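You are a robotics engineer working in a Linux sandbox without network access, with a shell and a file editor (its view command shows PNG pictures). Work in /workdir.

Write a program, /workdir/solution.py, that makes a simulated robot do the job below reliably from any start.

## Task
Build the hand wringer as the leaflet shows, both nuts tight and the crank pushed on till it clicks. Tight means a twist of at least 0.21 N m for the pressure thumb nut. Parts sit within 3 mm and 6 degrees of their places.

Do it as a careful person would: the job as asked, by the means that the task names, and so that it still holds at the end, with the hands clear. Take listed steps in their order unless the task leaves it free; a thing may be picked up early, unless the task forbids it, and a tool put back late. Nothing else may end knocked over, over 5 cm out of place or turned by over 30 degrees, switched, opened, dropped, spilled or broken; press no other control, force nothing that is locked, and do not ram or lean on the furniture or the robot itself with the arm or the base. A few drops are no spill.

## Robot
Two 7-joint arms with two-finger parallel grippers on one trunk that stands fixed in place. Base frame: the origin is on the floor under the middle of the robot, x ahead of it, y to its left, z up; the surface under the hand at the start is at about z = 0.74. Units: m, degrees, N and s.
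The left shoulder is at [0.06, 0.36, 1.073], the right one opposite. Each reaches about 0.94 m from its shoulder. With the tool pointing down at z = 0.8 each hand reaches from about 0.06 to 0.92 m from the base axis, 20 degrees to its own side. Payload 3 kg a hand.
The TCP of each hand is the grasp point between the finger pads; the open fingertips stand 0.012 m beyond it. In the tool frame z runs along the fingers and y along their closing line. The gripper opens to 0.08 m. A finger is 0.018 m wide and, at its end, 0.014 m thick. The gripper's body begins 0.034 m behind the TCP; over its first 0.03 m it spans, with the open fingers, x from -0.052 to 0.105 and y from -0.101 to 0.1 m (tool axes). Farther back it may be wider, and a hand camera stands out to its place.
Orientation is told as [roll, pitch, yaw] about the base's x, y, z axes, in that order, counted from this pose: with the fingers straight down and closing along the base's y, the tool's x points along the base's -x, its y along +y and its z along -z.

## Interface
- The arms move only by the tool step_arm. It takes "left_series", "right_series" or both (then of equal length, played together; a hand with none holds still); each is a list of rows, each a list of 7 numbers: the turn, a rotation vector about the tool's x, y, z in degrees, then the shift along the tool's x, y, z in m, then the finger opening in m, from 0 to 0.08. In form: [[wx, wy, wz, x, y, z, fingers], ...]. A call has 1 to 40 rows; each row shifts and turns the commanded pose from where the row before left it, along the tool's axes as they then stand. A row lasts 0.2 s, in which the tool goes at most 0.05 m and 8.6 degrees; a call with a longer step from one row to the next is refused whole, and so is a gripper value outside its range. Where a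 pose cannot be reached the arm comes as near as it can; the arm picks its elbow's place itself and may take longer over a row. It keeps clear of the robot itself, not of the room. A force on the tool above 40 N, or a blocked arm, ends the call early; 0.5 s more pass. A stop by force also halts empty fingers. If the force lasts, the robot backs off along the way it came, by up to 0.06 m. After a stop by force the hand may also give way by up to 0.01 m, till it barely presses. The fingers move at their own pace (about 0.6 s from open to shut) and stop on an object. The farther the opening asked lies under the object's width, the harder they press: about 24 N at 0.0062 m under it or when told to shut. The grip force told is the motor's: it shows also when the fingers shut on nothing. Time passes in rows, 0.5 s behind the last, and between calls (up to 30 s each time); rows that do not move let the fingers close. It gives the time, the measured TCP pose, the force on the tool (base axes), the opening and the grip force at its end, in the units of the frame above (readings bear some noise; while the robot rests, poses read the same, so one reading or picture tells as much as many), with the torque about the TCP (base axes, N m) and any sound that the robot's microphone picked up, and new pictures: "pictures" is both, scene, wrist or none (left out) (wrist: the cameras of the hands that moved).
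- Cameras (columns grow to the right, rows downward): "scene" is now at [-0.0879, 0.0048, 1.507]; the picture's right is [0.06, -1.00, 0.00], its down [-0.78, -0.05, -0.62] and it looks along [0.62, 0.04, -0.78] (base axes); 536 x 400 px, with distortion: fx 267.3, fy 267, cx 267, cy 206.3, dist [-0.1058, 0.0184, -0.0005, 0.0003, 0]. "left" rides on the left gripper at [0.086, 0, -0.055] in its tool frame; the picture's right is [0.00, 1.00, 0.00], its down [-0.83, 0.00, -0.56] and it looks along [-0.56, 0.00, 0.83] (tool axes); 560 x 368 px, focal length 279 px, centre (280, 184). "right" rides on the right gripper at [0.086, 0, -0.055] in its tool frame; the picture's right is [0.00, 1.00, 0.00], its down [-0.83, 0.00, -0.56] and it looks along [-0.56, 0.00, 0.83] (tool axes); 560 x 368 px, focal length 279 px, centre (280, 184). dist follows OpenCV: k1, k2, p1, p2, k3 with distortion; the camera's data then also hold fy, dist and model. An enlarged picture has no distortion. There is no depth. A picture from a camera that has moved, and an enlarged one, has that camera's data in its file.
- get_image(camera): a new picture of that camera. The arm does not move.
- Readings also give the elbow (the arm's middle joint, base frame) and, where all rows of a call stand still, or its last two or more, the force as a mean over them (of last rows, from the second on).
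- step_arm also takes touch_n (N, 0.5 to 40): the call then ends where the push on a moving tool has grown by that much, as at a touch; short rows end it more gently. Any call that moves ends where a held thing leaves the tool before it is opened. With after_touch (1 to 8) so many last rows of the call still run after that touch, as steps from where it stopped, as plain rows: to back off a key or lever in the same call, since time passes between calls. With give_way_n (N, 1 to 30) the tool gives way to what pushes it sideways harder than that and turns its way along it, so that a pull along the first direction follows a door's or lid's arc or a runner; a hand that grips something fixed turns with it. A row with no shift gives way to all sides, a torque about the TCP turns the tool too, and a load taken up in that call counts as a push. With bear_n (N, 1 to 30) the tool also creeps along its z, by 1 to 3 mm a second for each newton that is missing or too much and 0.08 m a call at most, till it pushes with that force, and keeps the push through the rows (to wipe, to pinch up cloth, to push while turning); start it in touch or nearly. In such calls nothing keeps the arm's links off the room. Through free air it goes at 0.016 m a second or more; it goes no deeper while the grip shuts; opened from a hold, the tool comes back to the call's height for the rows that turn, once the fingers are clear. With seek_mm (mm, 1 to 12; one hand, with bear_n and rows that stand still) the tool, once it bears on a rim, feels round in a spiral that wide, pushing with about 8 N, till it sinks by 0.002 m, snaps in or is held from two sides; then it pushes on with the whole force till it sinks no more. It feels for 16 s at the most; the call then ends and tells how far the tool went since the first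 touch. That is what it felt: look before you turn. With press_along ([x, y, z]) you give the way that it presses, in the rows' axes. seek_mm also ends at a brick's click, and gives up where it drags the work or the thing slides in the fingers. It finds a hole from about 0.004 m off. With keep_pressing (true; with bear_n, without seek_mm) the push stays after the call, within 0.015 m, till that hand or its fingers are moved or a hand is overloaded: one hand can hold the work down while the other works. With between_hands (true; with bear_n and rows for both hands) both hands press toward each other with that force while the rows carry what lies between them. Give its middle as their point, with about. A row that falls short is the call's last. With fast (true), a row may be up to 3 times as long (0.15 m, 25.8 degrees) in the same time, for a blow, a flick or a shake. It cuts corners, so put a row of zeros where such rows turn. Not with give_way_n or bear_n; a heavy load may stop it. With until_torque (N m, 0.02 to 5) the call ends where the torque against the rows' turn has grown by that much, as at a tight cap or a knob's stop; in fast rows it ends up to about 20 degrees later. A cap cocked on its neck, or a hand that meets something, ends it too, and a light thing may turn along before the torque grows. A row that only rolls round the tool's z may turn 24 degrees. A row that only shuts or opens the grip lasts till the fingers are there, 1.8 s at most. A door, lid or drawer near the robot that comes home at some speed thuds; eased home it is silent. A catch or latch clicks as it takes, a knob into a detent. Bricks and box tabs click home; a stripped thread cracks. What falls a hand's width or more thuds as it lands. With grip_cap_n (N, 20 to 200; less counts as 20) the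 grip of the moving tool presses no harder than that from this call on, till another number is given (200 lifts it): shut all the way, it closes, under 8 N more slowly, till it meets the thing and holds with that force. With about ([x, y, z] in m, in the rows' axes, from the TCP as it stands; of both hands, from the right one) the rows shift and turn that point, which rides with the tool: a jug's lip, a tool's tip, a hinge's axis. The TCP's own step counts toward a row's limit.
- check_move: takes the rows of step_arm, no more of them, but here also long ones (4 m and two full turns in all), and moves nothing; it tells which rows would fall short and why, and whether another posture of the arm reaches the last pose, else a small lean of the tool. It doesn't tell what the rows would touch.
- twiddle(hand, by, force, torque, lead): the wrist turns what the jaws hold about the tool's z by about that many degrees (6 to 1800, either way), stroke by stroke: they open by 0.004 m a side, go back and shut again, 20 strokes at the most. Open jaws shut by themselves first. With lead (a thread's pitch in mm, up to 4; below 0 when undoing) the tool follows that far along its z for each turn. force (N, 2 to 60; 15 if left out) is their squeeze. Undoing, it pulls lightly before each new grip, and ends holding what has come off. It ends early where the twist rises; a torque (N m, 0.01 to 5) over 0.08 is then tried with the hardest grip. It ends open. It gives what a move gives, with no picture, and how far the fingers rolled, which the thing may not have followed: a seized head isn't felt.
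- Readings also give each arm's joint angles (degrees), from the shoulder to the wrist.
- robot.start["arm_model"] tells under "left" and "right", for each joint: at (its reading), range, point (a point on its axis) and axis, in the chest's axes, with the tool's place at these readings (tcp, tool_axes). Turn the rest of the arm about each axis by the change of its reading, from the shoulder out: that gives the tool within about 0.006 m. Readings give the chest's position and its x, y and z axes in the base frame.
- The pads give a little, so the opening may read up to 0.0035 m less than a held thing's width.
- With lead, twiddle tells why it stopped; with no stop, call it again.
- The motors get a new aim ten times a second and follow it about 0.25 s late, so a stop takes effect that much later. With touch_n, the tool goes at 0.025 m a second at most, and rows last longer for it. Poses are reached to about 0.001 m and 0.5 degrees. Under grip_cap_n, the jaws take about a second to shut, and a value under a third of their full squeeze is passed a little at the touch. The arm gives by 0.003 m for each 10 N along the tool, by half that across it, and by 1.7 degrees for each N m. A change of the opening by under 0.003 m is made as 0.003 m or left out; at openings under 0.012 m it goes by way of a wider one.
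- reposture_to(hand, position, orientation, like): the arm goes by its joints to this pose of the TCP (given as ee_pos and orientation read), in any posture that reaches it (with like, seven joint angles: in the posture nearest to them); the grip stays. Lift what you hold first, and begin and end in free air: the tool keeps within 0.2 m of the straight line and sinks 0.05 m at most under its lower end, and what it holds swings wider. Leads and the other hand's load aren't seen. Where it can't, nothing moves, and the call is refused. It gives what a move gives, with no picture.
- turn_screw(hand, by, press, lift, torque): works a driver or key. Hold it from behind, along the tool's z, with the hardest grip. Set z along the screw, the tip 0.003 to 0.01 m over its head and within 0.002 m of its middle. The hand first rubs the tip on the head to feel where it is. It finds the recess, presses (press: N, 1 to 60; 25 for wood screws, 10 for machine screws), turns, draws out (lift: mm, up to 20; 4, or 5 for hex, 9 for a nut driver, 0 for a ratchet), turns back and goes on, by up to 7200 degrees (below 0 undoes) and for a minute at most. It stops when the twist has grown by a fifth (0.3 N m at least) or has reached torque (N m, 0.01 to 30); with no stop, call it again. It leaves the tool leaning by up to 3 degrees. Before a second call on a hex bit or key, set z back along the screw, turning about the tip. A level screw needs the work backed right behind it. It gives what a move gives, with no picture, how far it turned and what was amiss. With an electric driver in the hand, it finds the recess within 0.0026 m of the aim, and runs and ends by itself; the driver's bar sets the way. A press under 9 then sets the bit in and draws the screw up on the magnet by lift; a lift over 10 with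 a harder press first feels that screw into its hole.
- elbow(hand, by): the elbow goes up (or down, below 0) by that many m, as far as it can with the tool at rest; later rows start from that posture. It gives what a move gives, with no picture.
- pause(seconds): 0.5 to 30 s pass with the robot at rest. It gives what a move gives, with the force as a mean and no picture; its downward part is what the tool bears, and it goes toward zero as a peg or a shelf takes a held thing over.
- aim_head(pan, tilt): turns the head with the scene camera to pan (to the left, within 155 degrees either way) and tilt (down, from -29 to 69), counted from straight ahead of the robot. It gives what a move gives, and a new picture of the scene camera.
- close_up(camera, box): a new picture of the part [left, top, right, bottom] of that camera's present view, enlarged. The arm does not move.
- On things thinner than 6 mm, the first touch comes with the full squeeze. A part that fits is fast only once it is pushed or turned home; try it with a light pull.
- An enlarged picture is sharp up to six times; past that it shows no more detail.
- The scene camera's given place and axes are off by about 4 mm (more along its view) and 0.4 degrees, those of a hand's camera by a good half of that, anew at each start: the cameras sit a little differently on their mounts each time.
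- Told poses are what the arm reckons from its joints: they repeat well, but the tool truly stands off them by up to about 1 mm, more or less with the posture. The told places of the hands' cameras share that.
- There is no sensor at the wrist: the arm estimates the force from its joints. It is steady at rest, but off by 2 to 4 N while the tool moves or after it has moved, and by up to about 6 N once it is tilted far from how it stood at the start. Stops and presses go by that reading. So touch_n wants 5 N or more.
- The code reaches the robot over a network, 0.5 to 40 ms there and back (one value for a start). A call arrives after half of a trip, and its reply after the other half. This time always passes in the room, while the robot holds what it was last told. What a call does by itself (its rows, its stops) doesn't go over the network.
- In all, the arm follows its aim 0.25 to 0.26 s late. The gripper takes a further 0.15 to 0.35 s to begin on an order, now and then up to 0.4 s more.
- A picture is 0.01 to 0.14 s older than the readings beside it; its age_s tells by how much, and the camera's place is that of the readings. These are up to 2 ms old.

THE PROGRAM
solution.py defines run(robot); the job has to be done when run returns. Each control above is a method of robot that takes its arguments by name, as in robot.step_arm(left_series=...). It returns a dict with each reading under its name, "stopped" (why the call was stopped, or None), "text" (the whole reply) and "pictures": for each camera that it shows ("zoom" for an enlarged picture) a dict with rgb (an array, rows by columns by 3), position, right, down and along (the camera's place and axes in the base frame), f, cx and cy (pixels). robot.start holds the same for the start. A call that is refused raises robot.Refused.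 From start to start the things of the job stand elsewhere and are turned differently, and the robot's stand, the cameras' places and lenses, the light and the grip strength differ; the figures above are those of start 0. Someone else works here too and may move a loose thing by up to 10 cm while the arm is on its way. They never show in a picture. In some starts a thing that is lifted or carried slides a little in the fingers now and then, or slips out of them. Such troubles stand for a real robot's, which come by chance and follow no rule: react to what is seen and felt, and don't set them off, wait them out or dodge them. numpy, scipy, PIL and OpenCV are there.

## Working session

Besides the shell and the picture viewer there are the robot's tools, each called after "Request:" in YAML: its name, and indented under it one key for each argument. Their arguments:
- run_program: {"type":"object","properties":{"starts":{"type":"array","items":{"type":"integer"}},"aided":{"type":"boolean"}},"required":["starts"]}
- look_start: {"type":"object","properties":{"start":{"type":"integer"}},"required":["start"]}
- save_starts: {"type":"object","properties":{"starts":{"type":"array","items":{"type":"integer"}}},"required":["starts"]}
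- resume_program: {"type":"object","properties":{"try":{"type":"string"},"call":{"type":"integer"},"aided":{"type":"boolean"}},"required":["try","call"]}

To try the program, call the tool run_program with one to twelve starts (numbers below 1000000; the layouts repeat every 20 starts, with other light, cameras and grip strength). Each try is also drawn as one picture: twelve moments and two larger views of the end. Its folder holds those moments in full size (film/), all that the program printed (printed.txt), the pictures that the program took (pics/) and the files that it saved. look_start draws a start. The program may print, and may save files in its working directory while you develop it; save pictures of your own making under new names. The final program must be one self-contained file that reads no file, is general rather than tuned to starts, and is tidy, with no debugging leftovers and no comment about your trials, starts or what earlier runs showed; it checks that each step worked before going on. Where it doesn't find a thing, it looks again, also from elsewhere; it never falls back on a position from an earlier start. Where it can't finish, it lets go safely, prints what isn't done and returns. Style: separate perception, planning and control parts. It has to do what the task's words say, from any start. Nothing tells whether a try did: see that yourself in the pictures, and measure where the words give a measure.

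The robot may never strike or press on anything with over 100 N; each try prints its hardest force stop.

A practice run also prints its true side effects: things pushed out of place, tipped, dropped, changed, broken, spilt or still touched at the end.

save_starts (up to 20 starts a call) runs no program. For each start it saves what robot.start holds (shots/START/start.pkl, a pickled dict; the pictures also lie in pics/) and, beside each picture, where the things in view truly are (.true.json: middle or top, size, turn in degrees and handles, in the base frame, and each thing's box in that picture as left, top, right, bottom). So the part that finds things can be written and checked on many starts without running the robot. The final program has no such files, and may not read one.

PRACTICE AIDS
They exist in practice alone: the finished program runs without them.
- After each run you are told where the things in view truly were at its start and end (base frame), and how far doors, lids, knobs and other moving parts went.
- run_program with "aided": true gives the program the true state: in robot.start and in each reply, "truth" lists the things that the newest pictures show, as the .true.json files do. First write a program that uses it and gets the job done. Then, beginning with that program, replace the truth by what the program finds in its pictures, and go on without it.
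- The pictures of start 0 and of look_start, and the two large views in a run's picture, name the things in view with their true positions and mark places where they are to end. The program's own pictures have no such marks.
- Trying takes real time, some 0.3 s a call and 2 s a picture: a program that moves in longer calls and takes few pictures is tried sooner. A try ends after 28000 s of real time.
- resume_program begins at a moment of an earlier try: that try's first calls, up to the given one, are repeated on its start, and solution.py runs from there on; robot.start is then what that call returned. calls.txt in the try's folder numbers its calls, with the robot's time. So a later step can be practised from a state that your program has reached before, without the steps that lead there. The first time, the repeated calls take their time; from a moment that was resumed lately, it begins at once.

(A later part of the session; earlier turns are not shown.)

View /workdir/runs/031_start107/film.png

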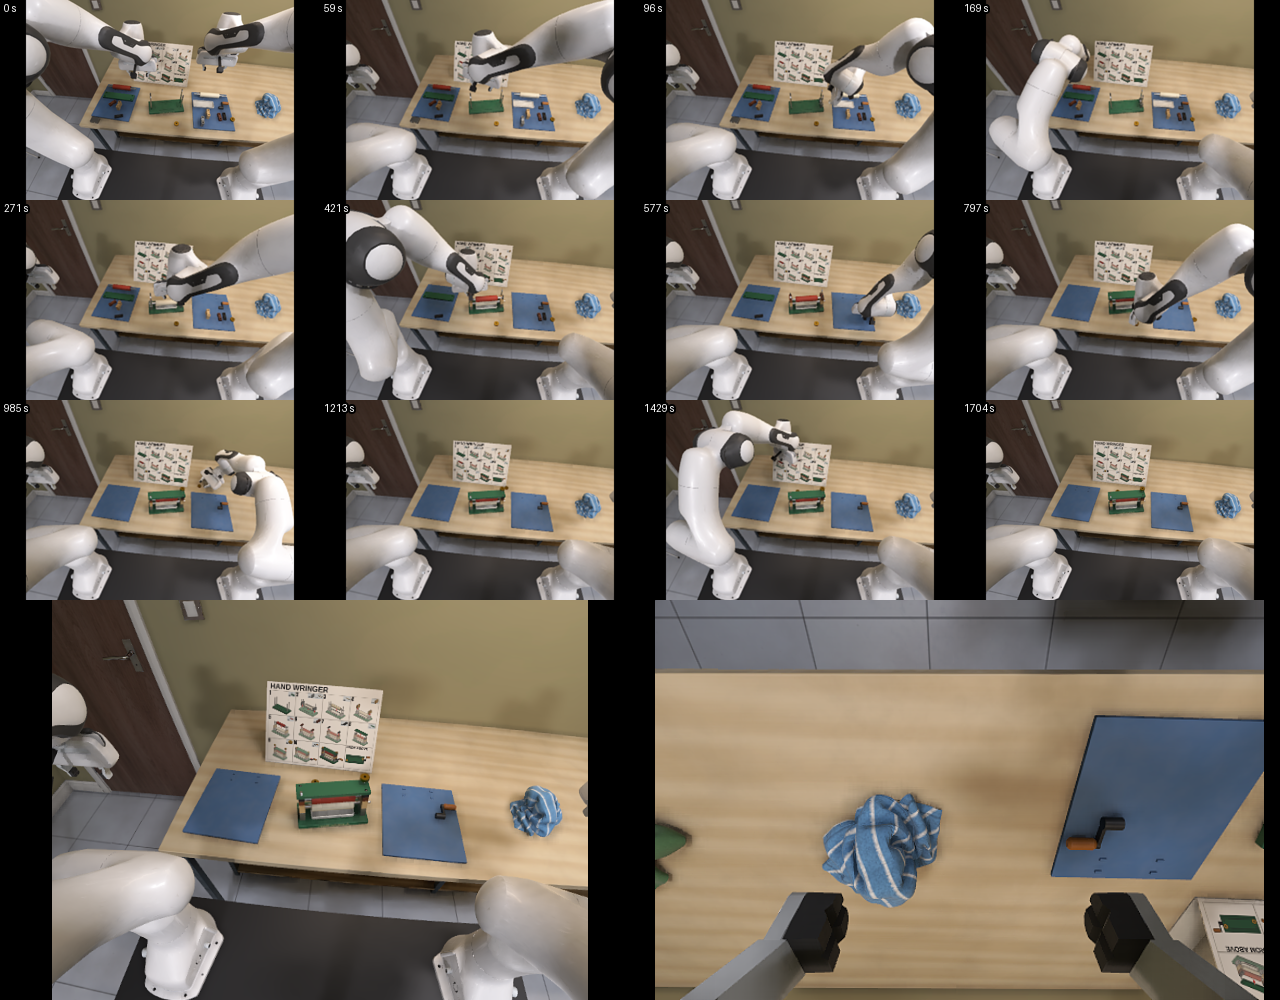

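View /workdir/runs/031_start106/film.png

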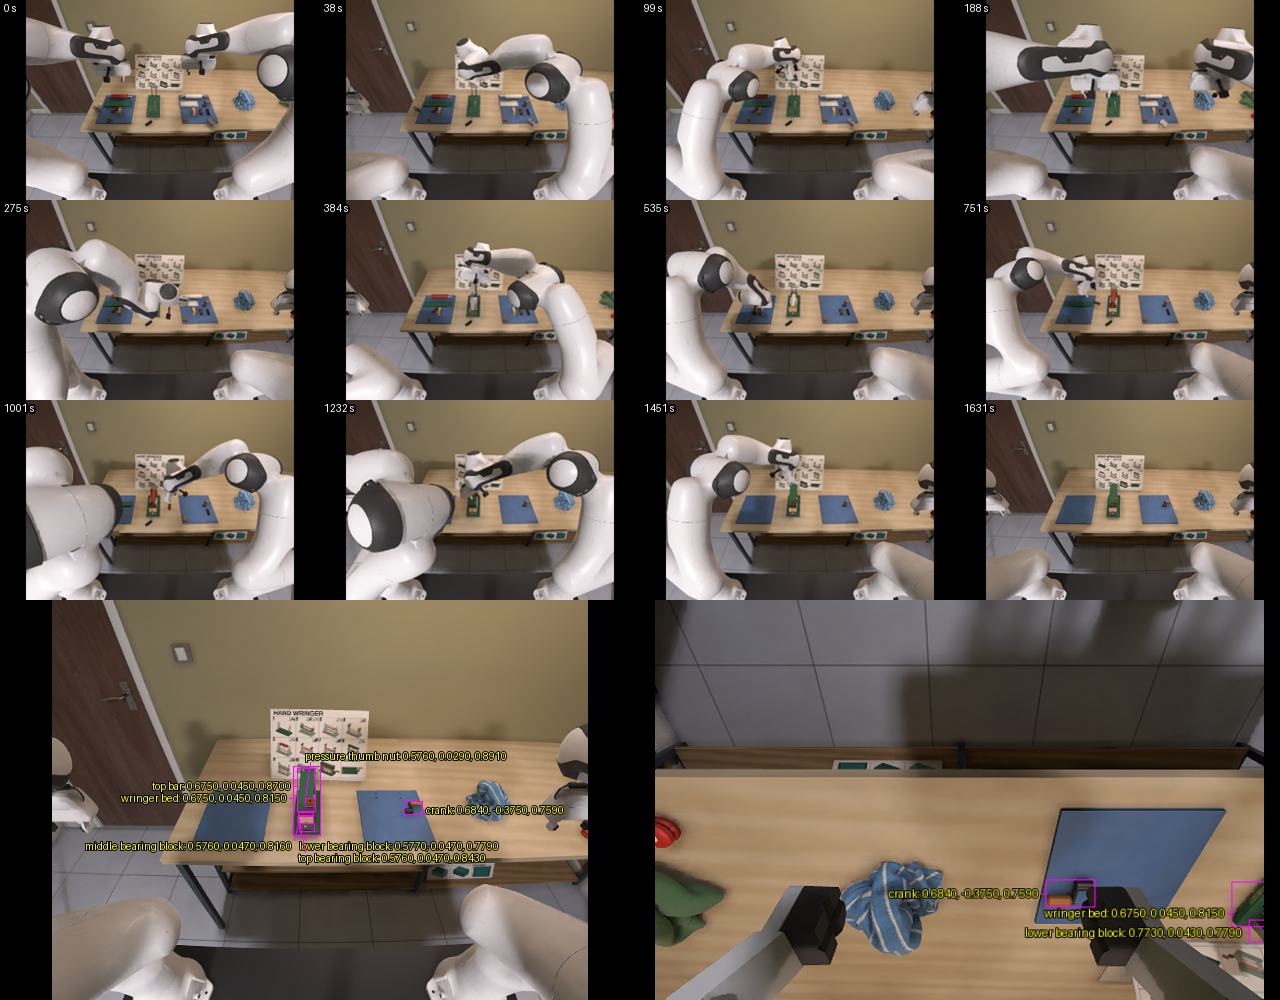

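```bash
cd /workdir; ls runs | tail -22; wc -l src/*; cat src/70_job.py
```

```text
028_start93
029_start86
030_start100
030_start101
030_start102
030_start103
030_start94
030_start95
030_start96
030_start97
030_start98
030_start99
031_start104
031_start105
031_start106
031_start107
031_start108
031_start109
031_start110
031_start111
031_start112
031_start113
   181 src/00_geometry.py
   319 src/10_models.py
   314 src/20_vision.py
   354 src/30_finding.py
   488 src/40_planning.py
   315 src/50_control.py
   218 src/60_looking.py
   378 src/70_job.py
  2567 total
# ---------------------------------------------------------------- the job

ATTEMPTS, TIME_LIMIT = 14, 6000
FAILURES = Trouble, ValueError, IndexError, cv2.error  # the last three come from pictures with nothing to fit
NUT_TORQUE, LIGHT_SQUEEZE, HARD_SQUEEZE = 0.24, 15, 40
HANDLE_PUSH, HUB_PUSH = 15, 28
PRESSED, STOPS = -1.5 * MM, {CRANK: 4 * MM, NUT: 6 * MM}
# Offsets (mm) for the tries at a seat: in the plane of the fingers, and along their closing line.
SEARCH = (0, 0), (0, 0), (1.6, 0), (-1.6, 0), (0.9, 1.6), (-0.9, -1.6), (0.9, -1.6), (-0.9, 1.6), (3.2, 0), (-3.2, 0)


class Insertion:
    """Brings the held part into its seat. Depths tell how far it still has to go."""

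    def __init__(self, lookout, seat, end):
        self.lookout, self.mover, self.arms, self.scene = lookout, lookout.mover, lookout.arms, lookout.scene
        self.seat, self.hold, self.hand = seat, lookout.mover.hold, end.hand
        self.goal = inverse(standing(self.scene.bed.pose)) @ end.pose
        self.side_views = []

    @property
    def way_out(self):
        return self.scene.bed.pose[:3, :3] @ self.seat.way_out

    @property
    def depth(self):
        return (self.hold.thing.pose - self.scene.bed.pose @ self.goal)[:3, 3] @ self.way_out

    def tool_at(self, depth):
        return shift(depth * self.way_out) @ self.scene.bed.pose @ self.goal @ self.hold.grasp

    def straight_to(self, depth):
        return shift((depth - self.depth) * self.way_out) @ self.arms.pose(self.hand)

    def line_up(self):
        """Measures the held part and the bed in the same pictures; returns whether the bed showed."""
        entry = apply(shift(self.seat.lead * self.way_out) @ self.scene.bed.pose @ self.goal, self.seat.shape.points)
        sight = self.lookout.look(self.hand, np.vstack([self.hold.thing.points(), entry]), 0.008)
        self.lookout.measure_hold(self.hold, sight)
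        if self.hold.has_slid():
            raise Trouble(f"the {self.seat.shape.name} has slid in the fingers")
        return self.lookout.find_bed(self.side_views + self.past_part(sight))

    def past_part(self, sight):
        for view in sight.close, sight.wide:
            view.cover(self.hold.thing.solids())
        return [sight.close, sight.wide]

    def peek(self):
        """Finds the bed from both sides, past a part that hides it."""
        above, obstacles = self.arms.pose(self.hand), self.mover.obstacles()
        for side in (-1, 1):
            tools = [raised(above @ shift(side * length * Y), 0.03) for length in (0.13, 0.1, 0.06)]
            tool = next((tool for tool in tools if obstacles.clearance(self.hand, tool, WIDE_OPEN) > 0.015
                         and self.mover.can_visit(self.hand, [tool])), None)
            if tool is not None:
                self.mover.travel(self.hand, tool)
                self.side_views += self.past_part(self.lookout.look(self.hand, self.scene.bed.points(), 0.01))
        if not self.side_views or not self.lookout.find_bed(self.side_views, 3):
            raise Trouble("the bed does not show under the hand")

    def feed(self, depth, stride, aside=None):
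        """Creeps to the depth, going on after a touch as long as that gains ground; returns how much is left."""
        start, goal = self.arms.pose(self.hand), self.straight_to(depth)
        if aside is not None:
            start, goal = (shift(aside) @ self.tool_at(d) for d in (self.depth, depth))
        touched, before = self.mover.creep(self.hand, goal, stride, 8, start), self.seat.lead - 2 * MM
        while touched and max(depth, 0) + MM < self.depth < before - 1.5 * MM:
            before = self.depth
            touched = self.mover.creep(self.hand, self.straight_to(depth), stride, 10)
        left = self.depth - max(depth, 0)
        return left if touched or left > 3 * MM else 0.0

    def sink(self):
        """Lowers the caught part; a block that passes a roller's shoulder is kept a little outward."""
        seat, stance = self.seat, self.hold.stance(self.tool_at(0))
        depth = STOPS.get(seat.shape) or Planner.release_height(seat, stance, self.mover.obstacles()) or PRESSED
        outward = 0.6 * MM * np.sign(seat.pose[0, 3]) * self.scene.bed.pose[:3, 0]
        return self.feed(depth, (4 if depth > 0.01 else 2) * MM, outward if seat.shape in (MIDDLE, UPPER) else None)

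    def back_out(self):
        self.mover.glide(self.hand, self.straight_to(self.seat.lead + 0.02), pace=0.3)

    def enter(self):
        """Feeds the part in until its seat has caught it, and on to where it can be let go."""
        seat, lead = self.seat, self.seat.lead
        over_rods = 0 if seat.shape is CRANK else (TALL_ROD + 45) * MM - self.goal[2, 3]
        height = max(lead + 0.025, over_rods)
        self.mover.travel(self.hand, self.tool_at(height))
        if seat.shape is CRANK or not self.line_up():
            self.peek()
            self.mover.travel(self.hand, self.tool_at(height))
        for offsets in SEARCH:
            self.mover.glide(self.hand, self.tool_at(lead + 0.02), pace=0.5)
            self.line_up()
            across = self.tool_at(0)[:3, 1]
            aside = MM * np.array(offsets) @ [np.cross(self.way_out, across), across]
            self.mover.glide(self.hand, *(shift(aside) @ self.tool_at(lead + gap) for gap in (0.012, 0.006)), pace=0.2)
            if self.feed(seat.catch, 2 * MM, aside) < MM and self.sink() < np.clip(lead / 3, 4.5 * MM, 0.01):
                return
            self.back_out()
        raise Trouble(f"the {seat.shape.name} does not go into its place")


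class Builder:
    """Takes the leaflet's steps in their order and checks each."""

    def __init__(self, robot):
        self.arms, self.scene, self.planner = Arms(robot), Scene(), Planner(robot.start["chest position"])
        self.mover = Mover(self.arms, self.planner.reach, self.scene)
        self.lookout = Lookout(self.mover, self.planner)
        self.steps = make_steps()
        self.seats = [seat for step in self.steps for seat in step]
        self.fast = set()  # the seats of the nuts that are tight and of the crank once it has clicked

    def build(self):
        self.lookout.get_bearings()
        if self.scene.missing(self.scene.things):
            self.lookout.search()
        self.scene.bed.pose = self.planner.crank_end(self.seats, self.scene)
        for step in self.steps:
            self.complete(step)

    def is_done(self, seat):
        return seat.part is not None and (seat.shape not in (NUT, CRANK) or seat in self.fast)

    def complete(self, step):
        """Works at the step until it is done, starting afresh after each failure."""
        trouble = Trouble(f"the {step[0].shape.name} could not be brought to its place")
        for _ in range(ATTEMPTS * len(step)):
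            try:
                self.advance(step)
            except Impasse:
                raise
            except FAILURES as error:
                trouble = error
                with contextlib.suppress(*FAILURES):
                    self.recover()
            if all(map(self.is_done, step)):
                return
            if self.arms.reading["time"] > TIME_LIMIT:
                break
        raise trouble

    def advance(self, step):
        """Does the next thing that the step needs."""
        scene, shape, strays = self.scene, step[0].shape, self.scene.strays()
        empty = [seat for seat in step if seat.part is None]
        if not empty:
            seat = next(seat for seat in step if not self.is_done(seat))
            return self.tighten(seat) if shape is NUT else self.push_home(seat)
        if scene.lost or not scene.loose(shape):
            return self.retrieve(scene.lost.pop() if scene.lost else Thing(shape, scene.bed.pose), empty)
        if strays and strays[0].shape is not shape:
            return self.set_aside(strays[0])
        seat, thing, pick = self.planner.assign(empty, strays[:1] or scene.loose(shape), scene)
        self.lookout.inspect(thing, pick)
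        bed, obstacles = scene.bed.pose, obstacles_in(scene, thing)
        way = self.first_feasible(self.planner.to_seat(thing.pose, seat, bed, obstacles))
        if way:
            return self.fit(thing, seat, *way)
        blocker = self.planner.blocker(thing, scene)
        if blocker:
            return self.set_aside(blocker)
        return self.relay(thing, self.planner.by_table(thing, seat, bed, scene.ground, obstacles))

    def retrieve(self, lost, seats):
        """Finds a lost thing again. If it was lost over one of the seats, it may have dropped in."""
        bed, seats = self.scene.bed, [seat for seat in seats if seat.shape is lost.shape]
        places = [bed.pose @ seat.pose for seat in seats]
        places += [raised(bed.pose @ seat.pose, seat.lead - 0.01) for seat in seats if seat.shape in BLOCKS]
        self.lookout.retrieve(lost, [place for place in places if np.linalg.norm((place - lost.pose)[:2, 3]) < 0.1])
        for seat, thing in itertools.product(seats, self.scene.loose(lost.shape)):
            if seat.has_caught(inverse(bed.pose) @ thing.pose):
                self.install(thing, seat)
                return self.verify(seat)

    def first_feasible(self, ways):
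        """The first of the ways that the arm itself says it can follow."""
        barred = []
        for _, pick, end in itertools.takewhile(lambda _: len(barred) < 20, ways):
            if not any(pick.resembles(stance) or end.resembles(stance) for stance in barred):
                if self.mover.can_visit(pick.hand, [pick.tool, end.tool]):
                    return pick, end
                barred.append(end if self.mover.can_visit(pick.hand, [pick.tool]) else pick)
        return None

    def reach_for(self, thing, pick):
        approach = inverse(thing.pose) @ pick.tool
        self.arms.opening[pick.hand] = pick.opening
        self.mover.travel(pick.hand, backed_off(pick.tool, 0.055))
        self.lookout.confirm(pick.hand, thing)
        self.mover.take(replace(pick, tool=thing.pose @ approach), thing)

    def pick_up(self, thing, pick):
        self.reach_for(thing, pick)
        self.mover.rise(pick.hand, 0.03)
        if pick.grasp.width > THIN_WALL:
            self.lookout.measure_hold(self.mover.hold)

    def relay(self, thing, ways):
        """Lays the thing down elsewhere or, where no grasp can, pushes it there."""
        way = self.first_feasible(ways)
        if way:
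            pick, end = way
            self.pick_up(thing, pick)
            return self.mover.lay_down(end.pose, end.opening)
        for hand, *stroke in self.planner.shoves(thing, self.scene)[:20]:
            if self.mover.can_visit(hand, stroke):
                return self.mover.shove(hand, *stroke, thing)
        raise Trouble(f"no hand takes the {thing.shape.name} where it has to go")

    def set_aside(self, thing):
        self.lookout.inspect(thing)
        obstacles = obstacles_in(self.scene, thing)
        picks = list(self.planner.free_picks(thing.shape, thing.pose, obstacles))
        self.relay(thing, self.planner.to_open(thing, picks, self.scene.ground, obstacles))

    def fit(self, thing, seat, pick, end):
        self.pick_up(thing, pick)
        insertion, self.arms.sounds = Insertion(self.lookout, seat, end), ""
        insertion.enter()
        if seat.shape is CRANK and self.mover.push_till_click(end.hand, -insertion.way_out, HANDLE_PUSH):
            self.fast.add(seat)
        self.mover.let_go(end.opening)
        self.install(thing, seat)
        self.mover.rise(end.hand, 0.05)
        self.verify(seat)

    def install(self, thing, seat):
        seat.part = thing
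        self.scene.fix(thing)
        if seat.shape not in (CRANK, NUT):
            thing.pose = seat.shape.nearest_twin(self.scene.bed.pose @ seat.pose, thing.pose)

    def verify(self, seat):
        """Checks a stacked part. A roller is centred, so that its shoulders pass between the blocks."""
        if seat.shape in (CRANK, NUT):
            return
        offset = self.lookout.check(seat)
        for _ in range(4):
            if offset is None:
                break
            roller = next((other.part for other in self.seats[::-1] if other.shape in ROLLERS and other.part), None)
            if seat.is_propped(offset):
                high_end = seat.pose[0, 3] or offset[0] - 0.08 * offset[4]
                self.slide(roller, -1.3 * MM * np.sign(high_end))
            elif seat.shape in ROLLERS and abs(offset[0]) > 0.9 * MM and offset[2] < 10 * MM:
                self.slide(roller, -0.85 * offset[0])
            else:
                break
            offset = self.lookout.check(seat)
        if offset is None or not seat.accepts(offset):
            self.give_up(seat, offset is not None)

    def give_up(self, seat, seen):
        """Counts the seat's part as loose again."""
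        seat.part.fixed = False
        if not seen:
            self.scene.lose(seat.part)
        seat.part = None
        raise Trouble(f"the {seat.shape.name} does not sit in its place")

    def slide(self, roller, length):
        """Shifts a roller along the bed in its bearings."""
        obstacles = obstacles_in(self.scene, roller)
        picks = self.planner.picks(roller.shape, roller.pose, 30)
        way = self.first_feasible(self.planner.pairs(picks, picks, obstacles))
        if way:
            pick = way[0]
            self.reach_for(roller, pick)
            self.mover.hold = None
            along = self.scene.bed.pose[:3, 0]
            goal = shift(length * along) @ self.arms.pose(pick.hand)
            for _ in range(3):
                short = (goal - self.arms.pose(pick.hand))[:3, 3] @ along
                if short * np.sign(length) > 0.25 * MM:
                    self.mover.play({pick.hand: [shift(short * along) @ self.arms.pose(pick.hand)]})
            self.arms.grip(pick.hand, pick.opening)
            self.mover.rise(pick.hand, 0.05)

    def tighten(self, seat):
        """Turns the nut until it resists at the foot of its thread; that loosens the other one."""
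        nut, obstacles = seat.part, obstacles_in(self.scene, seat.part)
        hand, tool = next(((hand, tool) for hand, tool in self.planner.at_nut(nut.pose, obstacles)[:8]
                           if self.mover.can_visit(hand, [tool])), (None, None))
        if hand is None:
            raise Trouble("no hand reaches the thumb nut")
        resists, heights = False, []
        for _ in range(8):
            self.arms.opening[hand] = NUT_OPENING
            self.mover.travel(hand, moved_to(tool, nut.pose[:3, 3] + 0.055 * Z))
            offset = self.lookout.measure_seated(seat, nut, self.lookout.look(hand, nut.points(), 0.02))
            offset = self.lookout.check(seat) if offset is None else offset
            if offset is None or np.linalg.norm(offset[:2]) > 3 * MM:
                self.give_up(seat, False)
            heights.append(offset[2])
            if resists and offset[2] < 3 * MM:
                self.fast = {seat} if heights[0] - heights[-1] > 1.5 * MM else self.fast | {seat}
                return
            goal = moved_to(tool, (self.scene.bed.pose @ raised(seat.pose, offset[2] + 9 * MM))[:3, 3])
            self.mover.travel(hand, raised(goal, 0.04))
            self.mover.creep(hand, goal, 4 * MM)
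            if resists:
                self.arms.screw(hand, -400, LIGHT_SQUEEZE, 1.0)
            resists = self.run_down(hand, offset[2] + resists * THREAD_PITCH * MM)
            self.mover.rise(hand, 0.035)
        raise Trouble("the thumb nut does not get tight")

    def run_down(self, hand, height):
        """Turns the nut in the jaws down from that height; returns whether it then withstands the hardest grip."""
        if height > 6 * MM:
            felt = self.arms.screw(hand, 900, LIGHT_SQUEEZE, NUT_TORQUE)
        else:
            turns = min(5, max(0.0, height) / MM / THREAD_PITCH + 1)
            felt = self.arms.screw(hand, 360 * turns, HARD_SQUEEZE, NUT_TORQUE)
        return all(self.arms.wring(hand) > (0.25 if felt else 0.45) * MM for _ in range(3))

    def push_home(self, seat):
        """Pushes the crank, which sits on its shaft, straight on with the fingertips."""
        stances = self.planner.at_hub(seat, self.scene.bed.pose, obstacles_in(self.scene, seat.part))
        stance = next((stance for stance in stances if self.mover.can_visit(stance.hand, [stance.tool])), None)
        if stance is None:
            raise Trouble("no hand reaches the crank's hub")
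        hand, way_out = stance.hand, self.scene.bed.pose[:3, :3] @ seat.way_out
        before = shift(seat.lead * way_out) @ stance.tool
        self.arms.opening[hand], self.arms.sounds = 0.0, ""
        self.mover.travel(hand, before)
        touched = self.mover.creep(hand, shift(-5 * MM * way_out) @ stance.tool, 2 * MM, 6)
        if touched and self.mover.push_till_click(hand, -way_out, HUB_PUSH):
            self.fast.add(seat)
        self.mover.glide(hand, before, pace=0.3)
        self.mover.rise(hand, 0.05)
        if not touched:
            self.give_up(seat, False)
        if seat not in self.fast:
            raise Trouble("the crank does not click")

    def put_back(self):
        """Lays the held thing down where it came from or, failing that, in the open."""
        hold, obstacles = self.mover.hold, self.mover.obstacles()
        shape, opening = hold.thing.shape, min(hold.width + 0.012, WIDE_OPEN)
        pick = hold.stance(self.arms.pose(hold.hand))
        ways = self.planner.to_open(replace(hold.thing, pose=hold.origin), [pick], self.scene.ground, obstacles)
        lay_low = apply(hold.origin, shape.points)[:, 2].min() < TABLE_Z + 0.016
        fits = obstacles.clearance(hold.hand, hold.origin @ hold.grasp, opening) > 0
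        poses = itertools.chain([hold.origin] * bool(lay_low and fits), (end.pose for _, _, end in ways), [hold.origin])
        for pose in itertools.islice(poses, 4):
            try:
                return self.mover.hold and self.mover.lay_down(pose, opening)
            except Trouble:
                continue
        if self.mover.hold:
            self.mover.let_go(opening)
            self.scene.lose(hold.thing)

    def recover(self):
        """Empties the hands and brings the arms back to their sides."""
        if self.mover.hold:
            self.put_back()
        for hand in sorted(HANDS, key=lambda hand: -distance(self.arms.pose(hand), PARKED[hand])):
            self.mover.park(hand)
            with contextlib.suppress(Trouble):
                self.arms.reposture(hand, PARKED[hand])


def run(robot):
    builder = Builder(robot)
    try:
        builder.build()
        print("The wringer is built: both nuts are tight and the crank has clicked.")
    except FAILURES as trouble:
        undone = ", ".join(seat.shape.name for seat in builder.seats if not builder.is_done(seat))
        print(f"Stopped: {trouble}. Not done: {undone}.")
    try:
        builder.recover()
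    except FAILURES as trouble:
        print(f"The hands could not be drawn clear: {trouble}.")
```

```bash
cd /workdir; cat src/50_control.py src/60_looking.py
```

```text
# ---------------------------------------------------------------- control: arms and moves

class Trouble(Exception):
    """A step did not work; the message says which."""


class Impasse(Trouble):
    """A trouble that another attempt would not mend."""


class Arms:
    """The two arms with their grippers and cameras."""

    def __init__(self, robot):
        self.robot, self.reading, self.sounds = robot, robot.start, ""
        self.opening = dict.fromkeys(HANDS, WIDE_OPEN)
        self.mount, self.tint = {}, {}
        for hand in HANDS:
            picture = robot.start["pictures"][hand]
            camera, axes = shift(picture["position"]), np.c_[picture["right"], picture["down"], picture["along"]]
            camera[:3, :3] = Rotation.from_matrix(axes).as_matrix()
            self.mount[hand] = inverse(self.pose(hand)) @ camera
            self.tint[hand] = wood_tint(picture["rgb"].astype(np.float32))

    def pose(self, hand):
        pose = shift(self.reading[hand + "_ee_pos"])
        pose[:3, :3] = Rotation.from_euler("xyz", self.reading[hand + "_orientation"], degrees=True).as_matrix()
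        return pose @ DOWN

    def width(self, hand):
        return self.reading[hand + "_width"]

    def force(self, hand):
        return np.array(self.reading[hand + "_wrist_force"])

    def ask(self, control, **arguments):
        try:
            return getattr(self.robot, control)(**arguments)
        except self.robot.Refused as refusal:
            raise Trouble(f"{control} was refused: {refusal}") from None

    def move(self, control, **arguments):
        """Calls a control that moves and keeps its readings; returns why it stopped early, or None."""
        self.reading = self.ask(control, **arguments)
        self.sounds += "".join(line for line in self.reading["text"].splitlines() if "heard" in line)
        return self.reading["stopped"]

    def heard_click(self):
        return "snap" in self.sounds or "click" in self.sounds

    def rows(self, hand, poses):
        moves = [inverse(before) @ after for before, after in zip([self.pose(hand), *poses], poses)]
        return [[*np.degrees(difference(move, np.eye(4))[3:]).tolist(), *move[:3, 3].tolist(), self.opening[hand]]
                for move in moves]

    def follow(self, paths, **options):
        """Plays a path of poses for each hand named; returns why it stopped early, or None."""
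        length = max(map(len, paths.values()))
        series = {hand: self.rows(hand, path + path[-1:] * (length - len(path))) for hand, path in paths.items()}
        for first in range(0, length, 40):
            batch = {hand + "_series": rows[first:first + 40] for hand, rows in series.items()}
            if self.move("step_arm", **batch, **options):
                return self.reading["stopped"]
        return None

    def can_follow(self, hand, poses):
        try:
            reply = self.ask("check_move", **{hand + "_series": self.rows(hand, thinned(np.array(poses), 40))})
        except Trouble:
            return False
        return "fall short" not in reply["text"]

    def reposture(self, hand, tool):
        """Goes to the pose by the joints, in a posture like the one at the start."""
        orientation = Rotation.from_matrix((tool @ DOWN)[:3, :3]).as_euler("xyz", degrees=True)
        self.move("reposture_to", hand=hand, position=tool[:3, 3].tolist(), orientation=orientation.tolist(),
                  like=list(self.robot.start[hand + "_joint angles"]))

    def grip(self, hand, opening):
        self.opening[hand] = opening
        self.follow({hand: [self.pose(hand)] * 2})

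    def roll(self, hand, degrees):
        """Turns the tool about its own axis."""
        shares = steps(0, 1, 20 / (abs(degrees) + 1))[1:]
        self.follow({hand: [self.pose(hand) @ turn(Z, degrees * share) for share in shares]})

    def screw(self, hand, degrees, squeeze, torque):
        """Turns the nut between the jaws and unwinds the open hand; returns whether the torque was reached."""
        model, before = self.robot.start["arm_model"][hand], self.reading[hand + "_joint angles"][-1]
        lead = float(np.copysign(THREAD_PITCH, degrees))
        stop = self.move("twiddle", hand=hand, by=degrees, force=squeeze, torque=torque, lead=lead)
        self.grip(hand, NUT_OPENING)
        sense = np.sign(np.dot(model["axis"][-1], model["tool_axes"][2]))
        self.roll(hand, sense * (before - self.reading[hand + "_joint angles"][-1]))
        return "torque" in (stop or "")

    def wring(self, hand):
        """One stroke with the hardest grip; returns how far the jaws were heaved by the nut's corners slipping past."""
        self.roll(hand, -30)
        self.grip(hand, 0.0)
        widths = [self.width(hand)]
        for _ in range(9):
            self.roll(hand, 7)
            widths.append(self.width(hand))
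        self.grip(hand, NUT_OPENING)
        self.roll(hand, -33)
        return np.ptp(widths)

    def as_view(self, hand, picture):
        tool, lens = self.pose(hand), (picture["f"], picture["cx"], picture["cy"])
        blinds = [solid.placed(tool) for solid in fingers(self.width(hand))]
        return View(picture["rgb"], lens, tool @ self.mount[hand], blinds, self.tint[hand])

    def picture(self, hand):
        self.follow({hand: [self.pose(hand)]}, pictures="wrist")
        return self.reading["pictures"][hand]

    def view(self, hand):
        return self.as_view(hand, self.picture(hand))

    def enlarged(self, hand, window):
        return self.ask("close_up", camera=hand, box=window)["pictures"]["zoom"]

    def close_view(self, hand, wide, points, margin):
        """An enlarged picture of where the points show in the wide view."""
        pixels = np.clip(wide.project(points), 0, wide.extent)
        span = np.ptp(pixels, axis=0) + 2 * margin * wide.pixels_per_metre(points.mean(0))
        size = wide.extent * np.clip(np.max(span / wide.extent), 0.25, 1)
        corner = np.clip((pixels.min(0) + pixels.max(0) - size) / 2, 0, wide.extent - size)
        window = np.round(np.r_[corner, corner + size]).astype(int).tolist()
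        return self.as_view(hand, self.enlarged(hand, window))

    def mosaic(self, hand):
        """The whole view at twice the detail, pieced together from four enlarged pictures."""
        plain = self.picture(hand)
        height, width = (size // 2 for size in plain["rgb"].shape[:2])

        def tile(left, top):
            rgb = self.enlarged(hand, [left, top, left + width, top + height])["rgb"]
            rgb = cv2.resize(rgb, (2 * width, 2 * height))
            return rgb * (plain["rgb"][top:top + height, left:left + width].mean((0, 1)) / rgb.mean((0, 1)))

        rgb = np.vstack([np.hstack([tile(left, top) for left in (0, width)]) for top in (0, height)]).astype(np.float32)
        self.tint[hand] = wood_tint(rgb)
        return self.as_view(hand, {**plain, "rgb": rgb, **{key: 2 * plain[key] for key in ("f", "cx", "cy")}})


@dataclass(eq=False)
class Hold:
    """A thing in a hand. The tool's pose in the thing's frame was gripped at first and is grasp now."""
    hand: str
    thing: Thing
    gripped: np.ndarray
    grasp: np.ndarray
    width: float
    origin: np.ndarray

    def stance(self, tool):
        return Stance(self.hand, Grasp(self.grasp, self.width), tool, 0, 0)

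    def load(self):
        return apply(inverse(self.grasp), self.thing.shape.points)

    def has_slid(self):
        return distance(self.grasp, self.gripped) > 9 * MM or angle(self.grasp, self.gripped) > 14


class Mover:
    """Moves the hands about the scene and keeps track of what they hold."""

    def __init__(self, arms, reach, scene):
        self.arms, self.reach, self.scene, self.hold = arms, reach, scene, None

    def obstacles(self):
        return obstacles_in(self.scene, self.hold and self.hold.thing)

    def path(self, hand, corners, pace=1.0):
        ends = zip([self.arms.pose(hand), *corners], corners)
        return [pose for start, goal in ends for pose in self.reach[hand].line(start, goal, pace)]

    def can_visit(self, hand, goals):
        """Whether the arm can go to these poses in turn, each time over the things between them."""
        obstacles, legs = self.obstacles(), zip([self.arms.pose(hand), *goals], goals)
        corners = [corner for start, goal in legs for corner in obstacles.detour(start, goal)]
        self.park(other_hand(hand))
        return self.arms.can_follow(hand, self.path(hand, corners, 3))

    def play(self, paths, **options):
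        """Follows the paths and watches that the held thing stays in the fingers."""
        stop, hold = self.arms.follow(paths, **options), self.hold
        if hold:
            hold.thing.pose = self.arms.pose(hold.hand) @ inverse(hold.grasp)
            shut = self.arms.width(hold.hand) < max(hold.width - 5 * MM, 0.4 * hold.width)
            if shut or "left the tool" in (stop or ""):
                self.let_go(hold.width + 6 * MM)
                self.scene.lose(hold.thing)
                raise Trouble(f"the {hold.thing.shape.name} left the fingers")
        return stop

    def glide(self, hand, *corners, pace=1.0):
        """Straight moves through free air."""
        stop = self.play({hand: self.path(hand, corners, pace)})
        if stop:
            raise Trouble(f"the {hand} arm was stopped: {stop}")

    def travel(self, hand, goal):
        """Goes up, over everything and down to the goal, with the other hand out of the way."""
        self.park(other_hand(hand))
        self.go(hand, goal)

    def go(self, hand, goal):
        load = self.hold.load() if self.hold and self.hold.hand == hand else None
        *corners, _ = self.obstacles().detour(self.arms.pose(hand), goal, load)
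        if corners and np.linalg.norm((corners[-1] - goal)[:2, 3]) < MM:
            self.glide(hand, *corners)
            self.make_sure(hand, corners[-1])
            corners = []
        self.glide(hand, *corners, goal)
        self.make_sure(hand, goal)

    def make_sure(self, hand, goal):
        def arrived():
            return distance(self.arms.pose(hand), goal) < 6 * MM and angle(self.arms.pose(hand), goal) < 3

        if not arrived() and distance(self.arms.pose(hand), goal) < 0.03:
            self.glide(hand, goal, pace=0.5)
        if not arrived():
            raise Trouble(f"the {hand} arm fell short")

    def park(self, hand):
        if distance(self.arms.pose(hand), PARKED[hand]) > 0.03:
            try:
                self.go(hand, PARKED[hand])
            except Trouble:
                if self.arms.pose(hand)[2, 3] < TABLE_Z + 0.2:
                    self.rise(hand, TABLE_Z + 0.22 - self.arms.pose(hand)[2, 3])
                self.arms.reposture(hand, PARKED[hand])

    def go_both(self, goals):
        obstacles = self.obstacles()
        stop = self.play({hand: self.path(hand, obstacles.detour(self.arms.pose(hand), goal))
                          for hand, goal in goals.items()})
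        if stop:
            raise Trouble(f"the arms were stopped: {stop}")

    def creep(self, hand, goal, stride, touch=10, start=None):
        """Goes slowly along the line from start to the goal; returns whether something was touched on the way."""
        start = self.arms.pose(hand) if start is None else start
        way = difference(goal, start)
        count = int(max(distance(goal, start) / stride, angle(goal, start) / 2)) + 1
        return bool(self.play({hand: [nudged(start, way * (k + 1) / count) for k in range(count)]}, touch_n=touch))

    def push_till_click(self, hand, way, most):
        """Pushes along the way with at most that force, then eases off; returns whether a click was heard."""
        def advance(length):
            self.play({hand: [shift(length * way) @ self.arms.pose(hand)]})
            return (resting - self.arms.force(hand)) @ way

        resting, force = self.arms.force(hand), 0.0
        for _ in range(20):
            if force < most and not self.arms.heard_click():
                force = advance(1.5 * MM)
        advance(-max(0.0, force) * 0.3 * MM)
        return self.arms.heard_click()

    def take(self, stance, thing):
        """Lowers the open hand round the thing and grips it."""
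        hand, tool = stance.hand, stance.tool
        touched = self.creep(hand, backed_off(tool, 0.015), 5 * MM, start=backed_off(tool, 0.05))
        touched = touched or self.creep(hand, tool, 3 * MM, start=backed_off(tool, 0.015))
        if touched and distance(self.arms.pose(hand), tool) > 3 * MM:
            self.scene.bumps.append(tool)
            raise Trouble(f"the fingers met something on the way to the {thing.shape.name}")
        self.arms.grip(hand, 0.0)
        if abs(self.arms.width(hand) - stance.grasp.width + MM) > 3 * MM:
            self.arms.grip(hand, stance.opening)
            self.scene.mistakes.append(replace(thing))
            raise Trouble(f"the fingers did not close on the {thing.shape.name}")
        miss = difference(inverse(tool) @ self.arms.pose(hand), np.eye(4))
        gripped = stance.grasp.pose @ nudged(np.eye(4), miss * [1, 0, 1, 0, 1, 0])
        self.hold = Hold(hand, thing, gripped, gripped, self.arms.width(hand), thing.pose)

    def shove(self, hand, start, end, thing):
        """Lowers the shut fingers behind the thing and pushes it along the table."""
        self.arms.opening[hand] = 0.0
        self.travel(hand, raised(start, 0.04))
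        if self.creep(hand, start, 4 * MM) or self.creep(hand, end, 4 * MM, 12):
            self.scene.bumps.append(start)
        way, length = unit((end - start)[:3, 3]), np.linalg.norm((self.arms.pose(hand) - start)[:2, 3])
        thing.pose = shift(max(0.0, length - RUN_UP) * way) @ thing.pose
        self.glide(hand, shift(-min(length, RUN_UP) * way) @ self.arms.pose(hand), pace=0.3)
        self.rise(hand, 0.05)

    def let_go(self, opening):
        hold, self.hold = self.hold, None
        self.arms.grip(hold.hand, opening)

    def rise(self, hand, length):
        self.glide(hand, backed_off(self.arms.pose(hand), length), pace=0.6)

    def lay_down(self, pose, opening):
        """Sets the held thing down by touch and lets go of it."""
        hand, tool = self.hold.hand, pose @ self.hold.grasp
        self.travel(hand, raised(tool, 0.04))
        self.creep(hand, raised(tool, 8 * MM), 5 * MM, 8)
        if self.arms.pose(hand)[2, 3] < tool[2, 3] + 10 * MM:
            self.creep(hand, raised(tool, -1.5 * MM), 2 * MM, 7)
        if self.arms.pose(hand)[2, 3] > tool[2, 3] + 7 * MM:
            self.scene.ground.block(pose[:2, 3])
            raise Trouble(f"something lies where the {self.hold.thing.shape.name} was to be put down")
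        self.let_go(opening)
        self.rise(hand, 0.04)


# ---------------------------------------------------------------- control: taking the cameras about

# Rounds of survey stations: the cameras' x, the left one's y, the right one's y, their height and slant.
SURVEYS = (((0.42, 0.3, -0.2, 1.22, 12), (0.5, 0.3, -0.2, 1.22, 33)),
           ((0.3, 0.45, -0.05, 1.18, 28), (0.3, 0.1, -0.4, 1.18, 28)),
           ((0.52, 0.45, -0.05, 1.16, 5), (0.52, 0.12, -0.38, 1.16, 5)))
SEEN, FEW_EDGES = 0.45, 60


@dataclass(eq=False)
class Sight:
    """An enlarged and a wide view from one pose of the tool."""
    tool: np.ndarray
    close: View
    wide: View


class Lookout:
    """Moves the hand cameras about and keeps the scene up to date."""

    def __init__(self, mover, planner):
        self.mover, self.planner, self.arms, self.scene = mover, planner, mover.arms, mover.scene
        self.rounds = itertools.cycle(SURVEYS)

    def survey(self):
        """Pictures of the whole table as pairs of hand and view, each time from other places."""
        views = []
        self.arms.opening = dict.fromkeys(HANDS, WIDE_OPEN)
        for x, *sides, height, slant in next(self.rounds):
            self.mover.go_both({hand: viewing_pose([x, y, height], 0, slant) for hand, y in zip(HANDS, sides)})
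            views += [(hand, self.arms.mosaic(hand)) for hand in HANDS]
        return views

    def get_bearings(self):
        """Finds the bed, calibrates both cameras on it and then finds the parts."""
        for _ in SURVEYS:
            pictures = self.survey()
            if self.scene.find_workplace([view for _, view in pictures]):
                break
        else:
            raise Trouble("the bed was not found")
        corrections = {hand: self.calibrate(hand) for hand in HANDS}
        for hand, view in pictures:
            view.remount(corrections[hand])
        views = [view for _, view in pictures]
        self.scene.ground = Ground(views)
        self.scene.update(views)

    def go_and_look(self, thing, hands, slant, like=None, apart_from=()):
        """Takes a camera to a good view of the thing and looks; returns None if none gets there."""
        options = self.planner.viewpoints(thing, self.scene.cover(thing), self.mover.obstacles(), hands, slant, like)
        options = sorted(itertools.islice(options, 40 if apart_from else 8),
                         key=lambda option: -min([70] + [angle(option[1], pose) for pose in apart_from]))
        for hand, tool in options[:8]:
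            if self.mover.can_visit(hand, [tool]):
                self.arms.opening[hand] = WIDE_OPEN
                self.mover.travel(hand, tool)
                return self.look(hand, thing.points(), 0.022)
        return None

    def look(self, hand, points, margin):
        wide = self.arms.view(hand)
        return Sight(self.arms.pose(hand), self.arms.close_view(hand, wide, points, margin), wide)

    def calibrate(self, hand):
        """Corrects the camera's mount from three different views of the bed; returns the correction."""
        sights = []
        for slant in (35, 15, 35, 25, 25):
            sight = self.go_and_look(self.scene.bed, [hand], slant, apart_from=[sight.tool for sight in sights])
            sights += [sight] if sight and self.find_bed([sight.wide], 6) else []
            result = len(sights) > 2 and hand_eye([sight.wide for sight in sights], standing(self.scene.bed.pose))
            if result:
                correction, self.scene.bed.pose = result
                self.arms.mount[hand] = self.arms.mount[hand] @ correction
                return correction
        raise Trouble(f"the {hand} camera's pictures of the bed do not agree")

    def find_bed(self, views, spread=2.0):
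        """Fits the bed anew, searching the last view if it has been moved; returns whether it was seen."""
        bed = self.scene.bed
        parts = solids_of(thing for thing in self.scene.assembly() if thing is not bed)
        start = standing(bed.pose)
        fit = track(views[::-1], BED, start, (spread, spread, spread / 2.5), (0.15, 0.15, 1), others=parts)
        if fit.count < FEW_EDGES:
            return False
        if fit.support < SEEN:
            poses = [turned(start, Z, yaw) for yaw in range(-45, 46, 3)]
            shifts = grid(steps(-0.12, 0.12, 4 * MM), steps(-0.12, 0.12, 4 * MM), [0])
            for _, pose in scan(views[-1], BED, poses, shifts, 4 * MM, 0.5)[:3]:
                cover = [solid.placed(pose @ inverse(bed.pose)) for solid in parts]
                moved = track(views[-1:], BED, pose, (3, 3, 1), (0.15, 0.15, 1.5), others=cover)
                if moved.count > 2 * FEW_EDGES and moved.support > max(fit.support, SEEN + 0.15):
                    fit = moved
        if fit.support >= SEEN:
            self.scene.move_bed(fit.pose)
        return fit.support >= SEEN

    def search(self):
        views = [view for _, view in self.survey()]
        self.scene.update(views)
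        return views

    def retrieve(self, lost, places):
        """Looks for a lost thing all over the table, then closely at the places given and wherever it may show."""
        scene, shape = self.scene, lost.shape
        for hunches in (1, 1, 3, 2, 3):
            views = self.search()
            for thing in scene.loose(shape):
                if thing.quality < SURE and not self.examine(thing):
                    scene.things.remove(thing)
            guesses = [Thing(shape, place) for place in places] + scene.runners_up(shape)
            for guess in guesses + scene.hunches(views, lost)[:hunches]:
                if shape in scene.missing(scene.things) and self.examine(guess):
                    scene.things.append(guess)
            if shape not in scene.missing(scene.things):
                return
        raise Impasse(f"the {shape.name} was not found")

    def look_closely(self, thing, pick):
        """What shows where the thing is thought to be, and the last sight; doubt calls for a second view."""
        sights, found = [], replace(thing, quality=0.0)
        for slant in (32, 45, 30):
            hands, visited = [pick.hand] if pick and slant == 32 else HANDS, [sight.tool for sight in sights]
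            sight = self.go_and_look(thing, hands, slant, pick and pick.tool, visited)
            if sight:
                sights.append(sight)
                found = recognise([sight.close for sight in sights], found if found.quality > CLEAR else thing,
                                  self.scene.ground, self.scene.cover(thing))
                plain = found.quality > SURE - 0.05 and levelled(found.shape, found.pose) is not None
                if plain or found.quality < PLAUSIBLE or len(sights) > 1:
                    break
        return found, sights[-1] if sights else None

    def examine(self, thing, pick=None):
        """Measures a loose thing from close by, following it if it has been moved; returns whether it was found."""
        shape, scene, others = thing.shape, self.scene, self.scene.besides(thing)
        for _ in range(3 if thing.quality > SURE else 2):
            found, sight = self.look_closely(thing, pick)
            if sight is None:
                break
            if found.quality > CLEAR + min(0.2, scene.doubt(found) / 2):
                if found.shape is not shape:
                    scene.mistakes.append(replace(thing))
                thing.shape, thing.pose, thing.quality = found.shape, found.pose, found.quality
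                return True
            nearby = pick_out(sightings([sight.wide], shape, 1, scene.ground, others), {shape: 1}, others)
            nearby = [other for other in nearby if other.quality - scene.doubt(other) > CLEAR]
            nearby += [guess for guess in scene.hunches([sight.wide], thing) if distance(guess.pose, thing.pose) < 0.07]
            scene.mistakes.append(replace(thing))
            if not nearby or distance(nearby[0].pose, thing.pose) < 8 * MM:
                break
            thing.pose, pick = nearby[0].pose, None
        return False

    def inspect(self, thing, pick=None):
        shape = thing.shape
        if not self.examine(thing, pick):
            self.scene.lose(thing)
            raise Trouble(f"the {shape.name} is not where it was seen")
        if thing.shape is not shape:
            raise Trouble(f"a {thing.shape.name} was taken for a {shape.name}")

    def confirm(self, hand, thing):
        """A last look at the thing from just above it."""
        close = self.look(hand, thing.points(), 0.012).close
        tilt, cover = 0.3 if levelled(thing.shape, thing.pose) is not None else 2, self.scene.cover(thing)
        fit = track([close], thing.shape, thing.pose, (2, 2, 2 * tilt), (tilt, tilt, 2.5), others=cover)
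        if fit.support < SEEN:
            raise Trouble(f"the {thing.shape.name} is no longer under the hand")
        thing.pose = fit.pose

    def measure_hold(self, hold, sight=None):
        """Finds how the thing sits between the fingers."""
        sight = sight or self.look(hold.hand, hold.thing.points(), 0.012)
        shape = SQUEEZED.get(hold.thing.shape, hold.thing.shape)
        tool, pitch = sight.tool, 8 if shape.size < 0.1 else 3
        fit = track([sight.close], shape, tool @ inverse(hold.grasp), (4, 1.3, 4), (0.5, pitch, 0.5), tool)
        if fit.support < SEEN + 0.15:
            wider = track([sight.wide], shape, tool @ inverse(hold.grasp), (10, 1.3, 10), (1, 3 * pitch, 1), tool)
            wider = track([sight.close], shape, wider.pose, (2, 1.3, 2), (1, 3, 1), tool)
            fit = wider if wider.support > fit.support + 0.08 else fit
        if fit.support < SEEN:
            raise Trouble(f"the {shape.name} does not show between the fingers")
        hold.thing.pose = tempered(sight.close, shape, fit.pose, tool @ inverse(hold.gripped), tool[:3, 1])
        hold.grasp = inverse(hold.thing.pose) @ tool

    def measure_seated(self, seat, thing, sight):
        """Fits the thing near its seat; returns its offset along and about the bed's axes, or None."""
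        self.find_bed([sight.close, sight.wide])
        bed, cover = self.scene.bed.pose, self.scene.cover(thing)
        ideal = seat.shape.nearest_twin(bed @ seat.pose, thing.pose)
        frame = moved_to(bed, ideal[:3, 3])
        starts = [frame @ perch @ inverse(frame) @ ideal for perch in seat.perches()]
        fits = [track([sight.close], seat.shape, start, (1.2, 1.2, 3), (1, 1, 1), bed, cover) for start in starts]
        fit = max(fits, key=lambda fit: fit.support + 0.08 * (fit is fits[0]))
        if fit.support < SEEN:
            return None
        thing.pose = fit.pose if seat.shape is TRAY else over(ideal, fit.pose, sight.close.eye)
        return difference(inverse(bed) @ thing.pose, inverse(bed) @ ideal)

    def check(self, seat):
        """The part's offset from its seat, or None if it is not there; bad news is checked from other places."""
        thing, hand = seat.part, min(HANDS, key=lambda hand: distance(self.arms.pose(hand), seat.part.pose))
        visited, like, results = [], self.arms.pose(hand), []
        for slant in (55, 40, 30, 60, 45):
            sight = self.go_and_look(thing, HANDS if visited else [hand], slant, like, visited)
            offset = sight and self.measure_seated(seat, thing, sight)
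            if offset is not None:
                results.append((offset, thing.pose))
                if seat.accepts(offset):
                    return offset
            if len(results) > 2:
                break
            visited.append(sight.tool if sight else like)
        offset, thing.pose = min(results, key=lambda result: np.linalg.norm(result[0][:3]), default=(None, thing.pose))
        return offset
```

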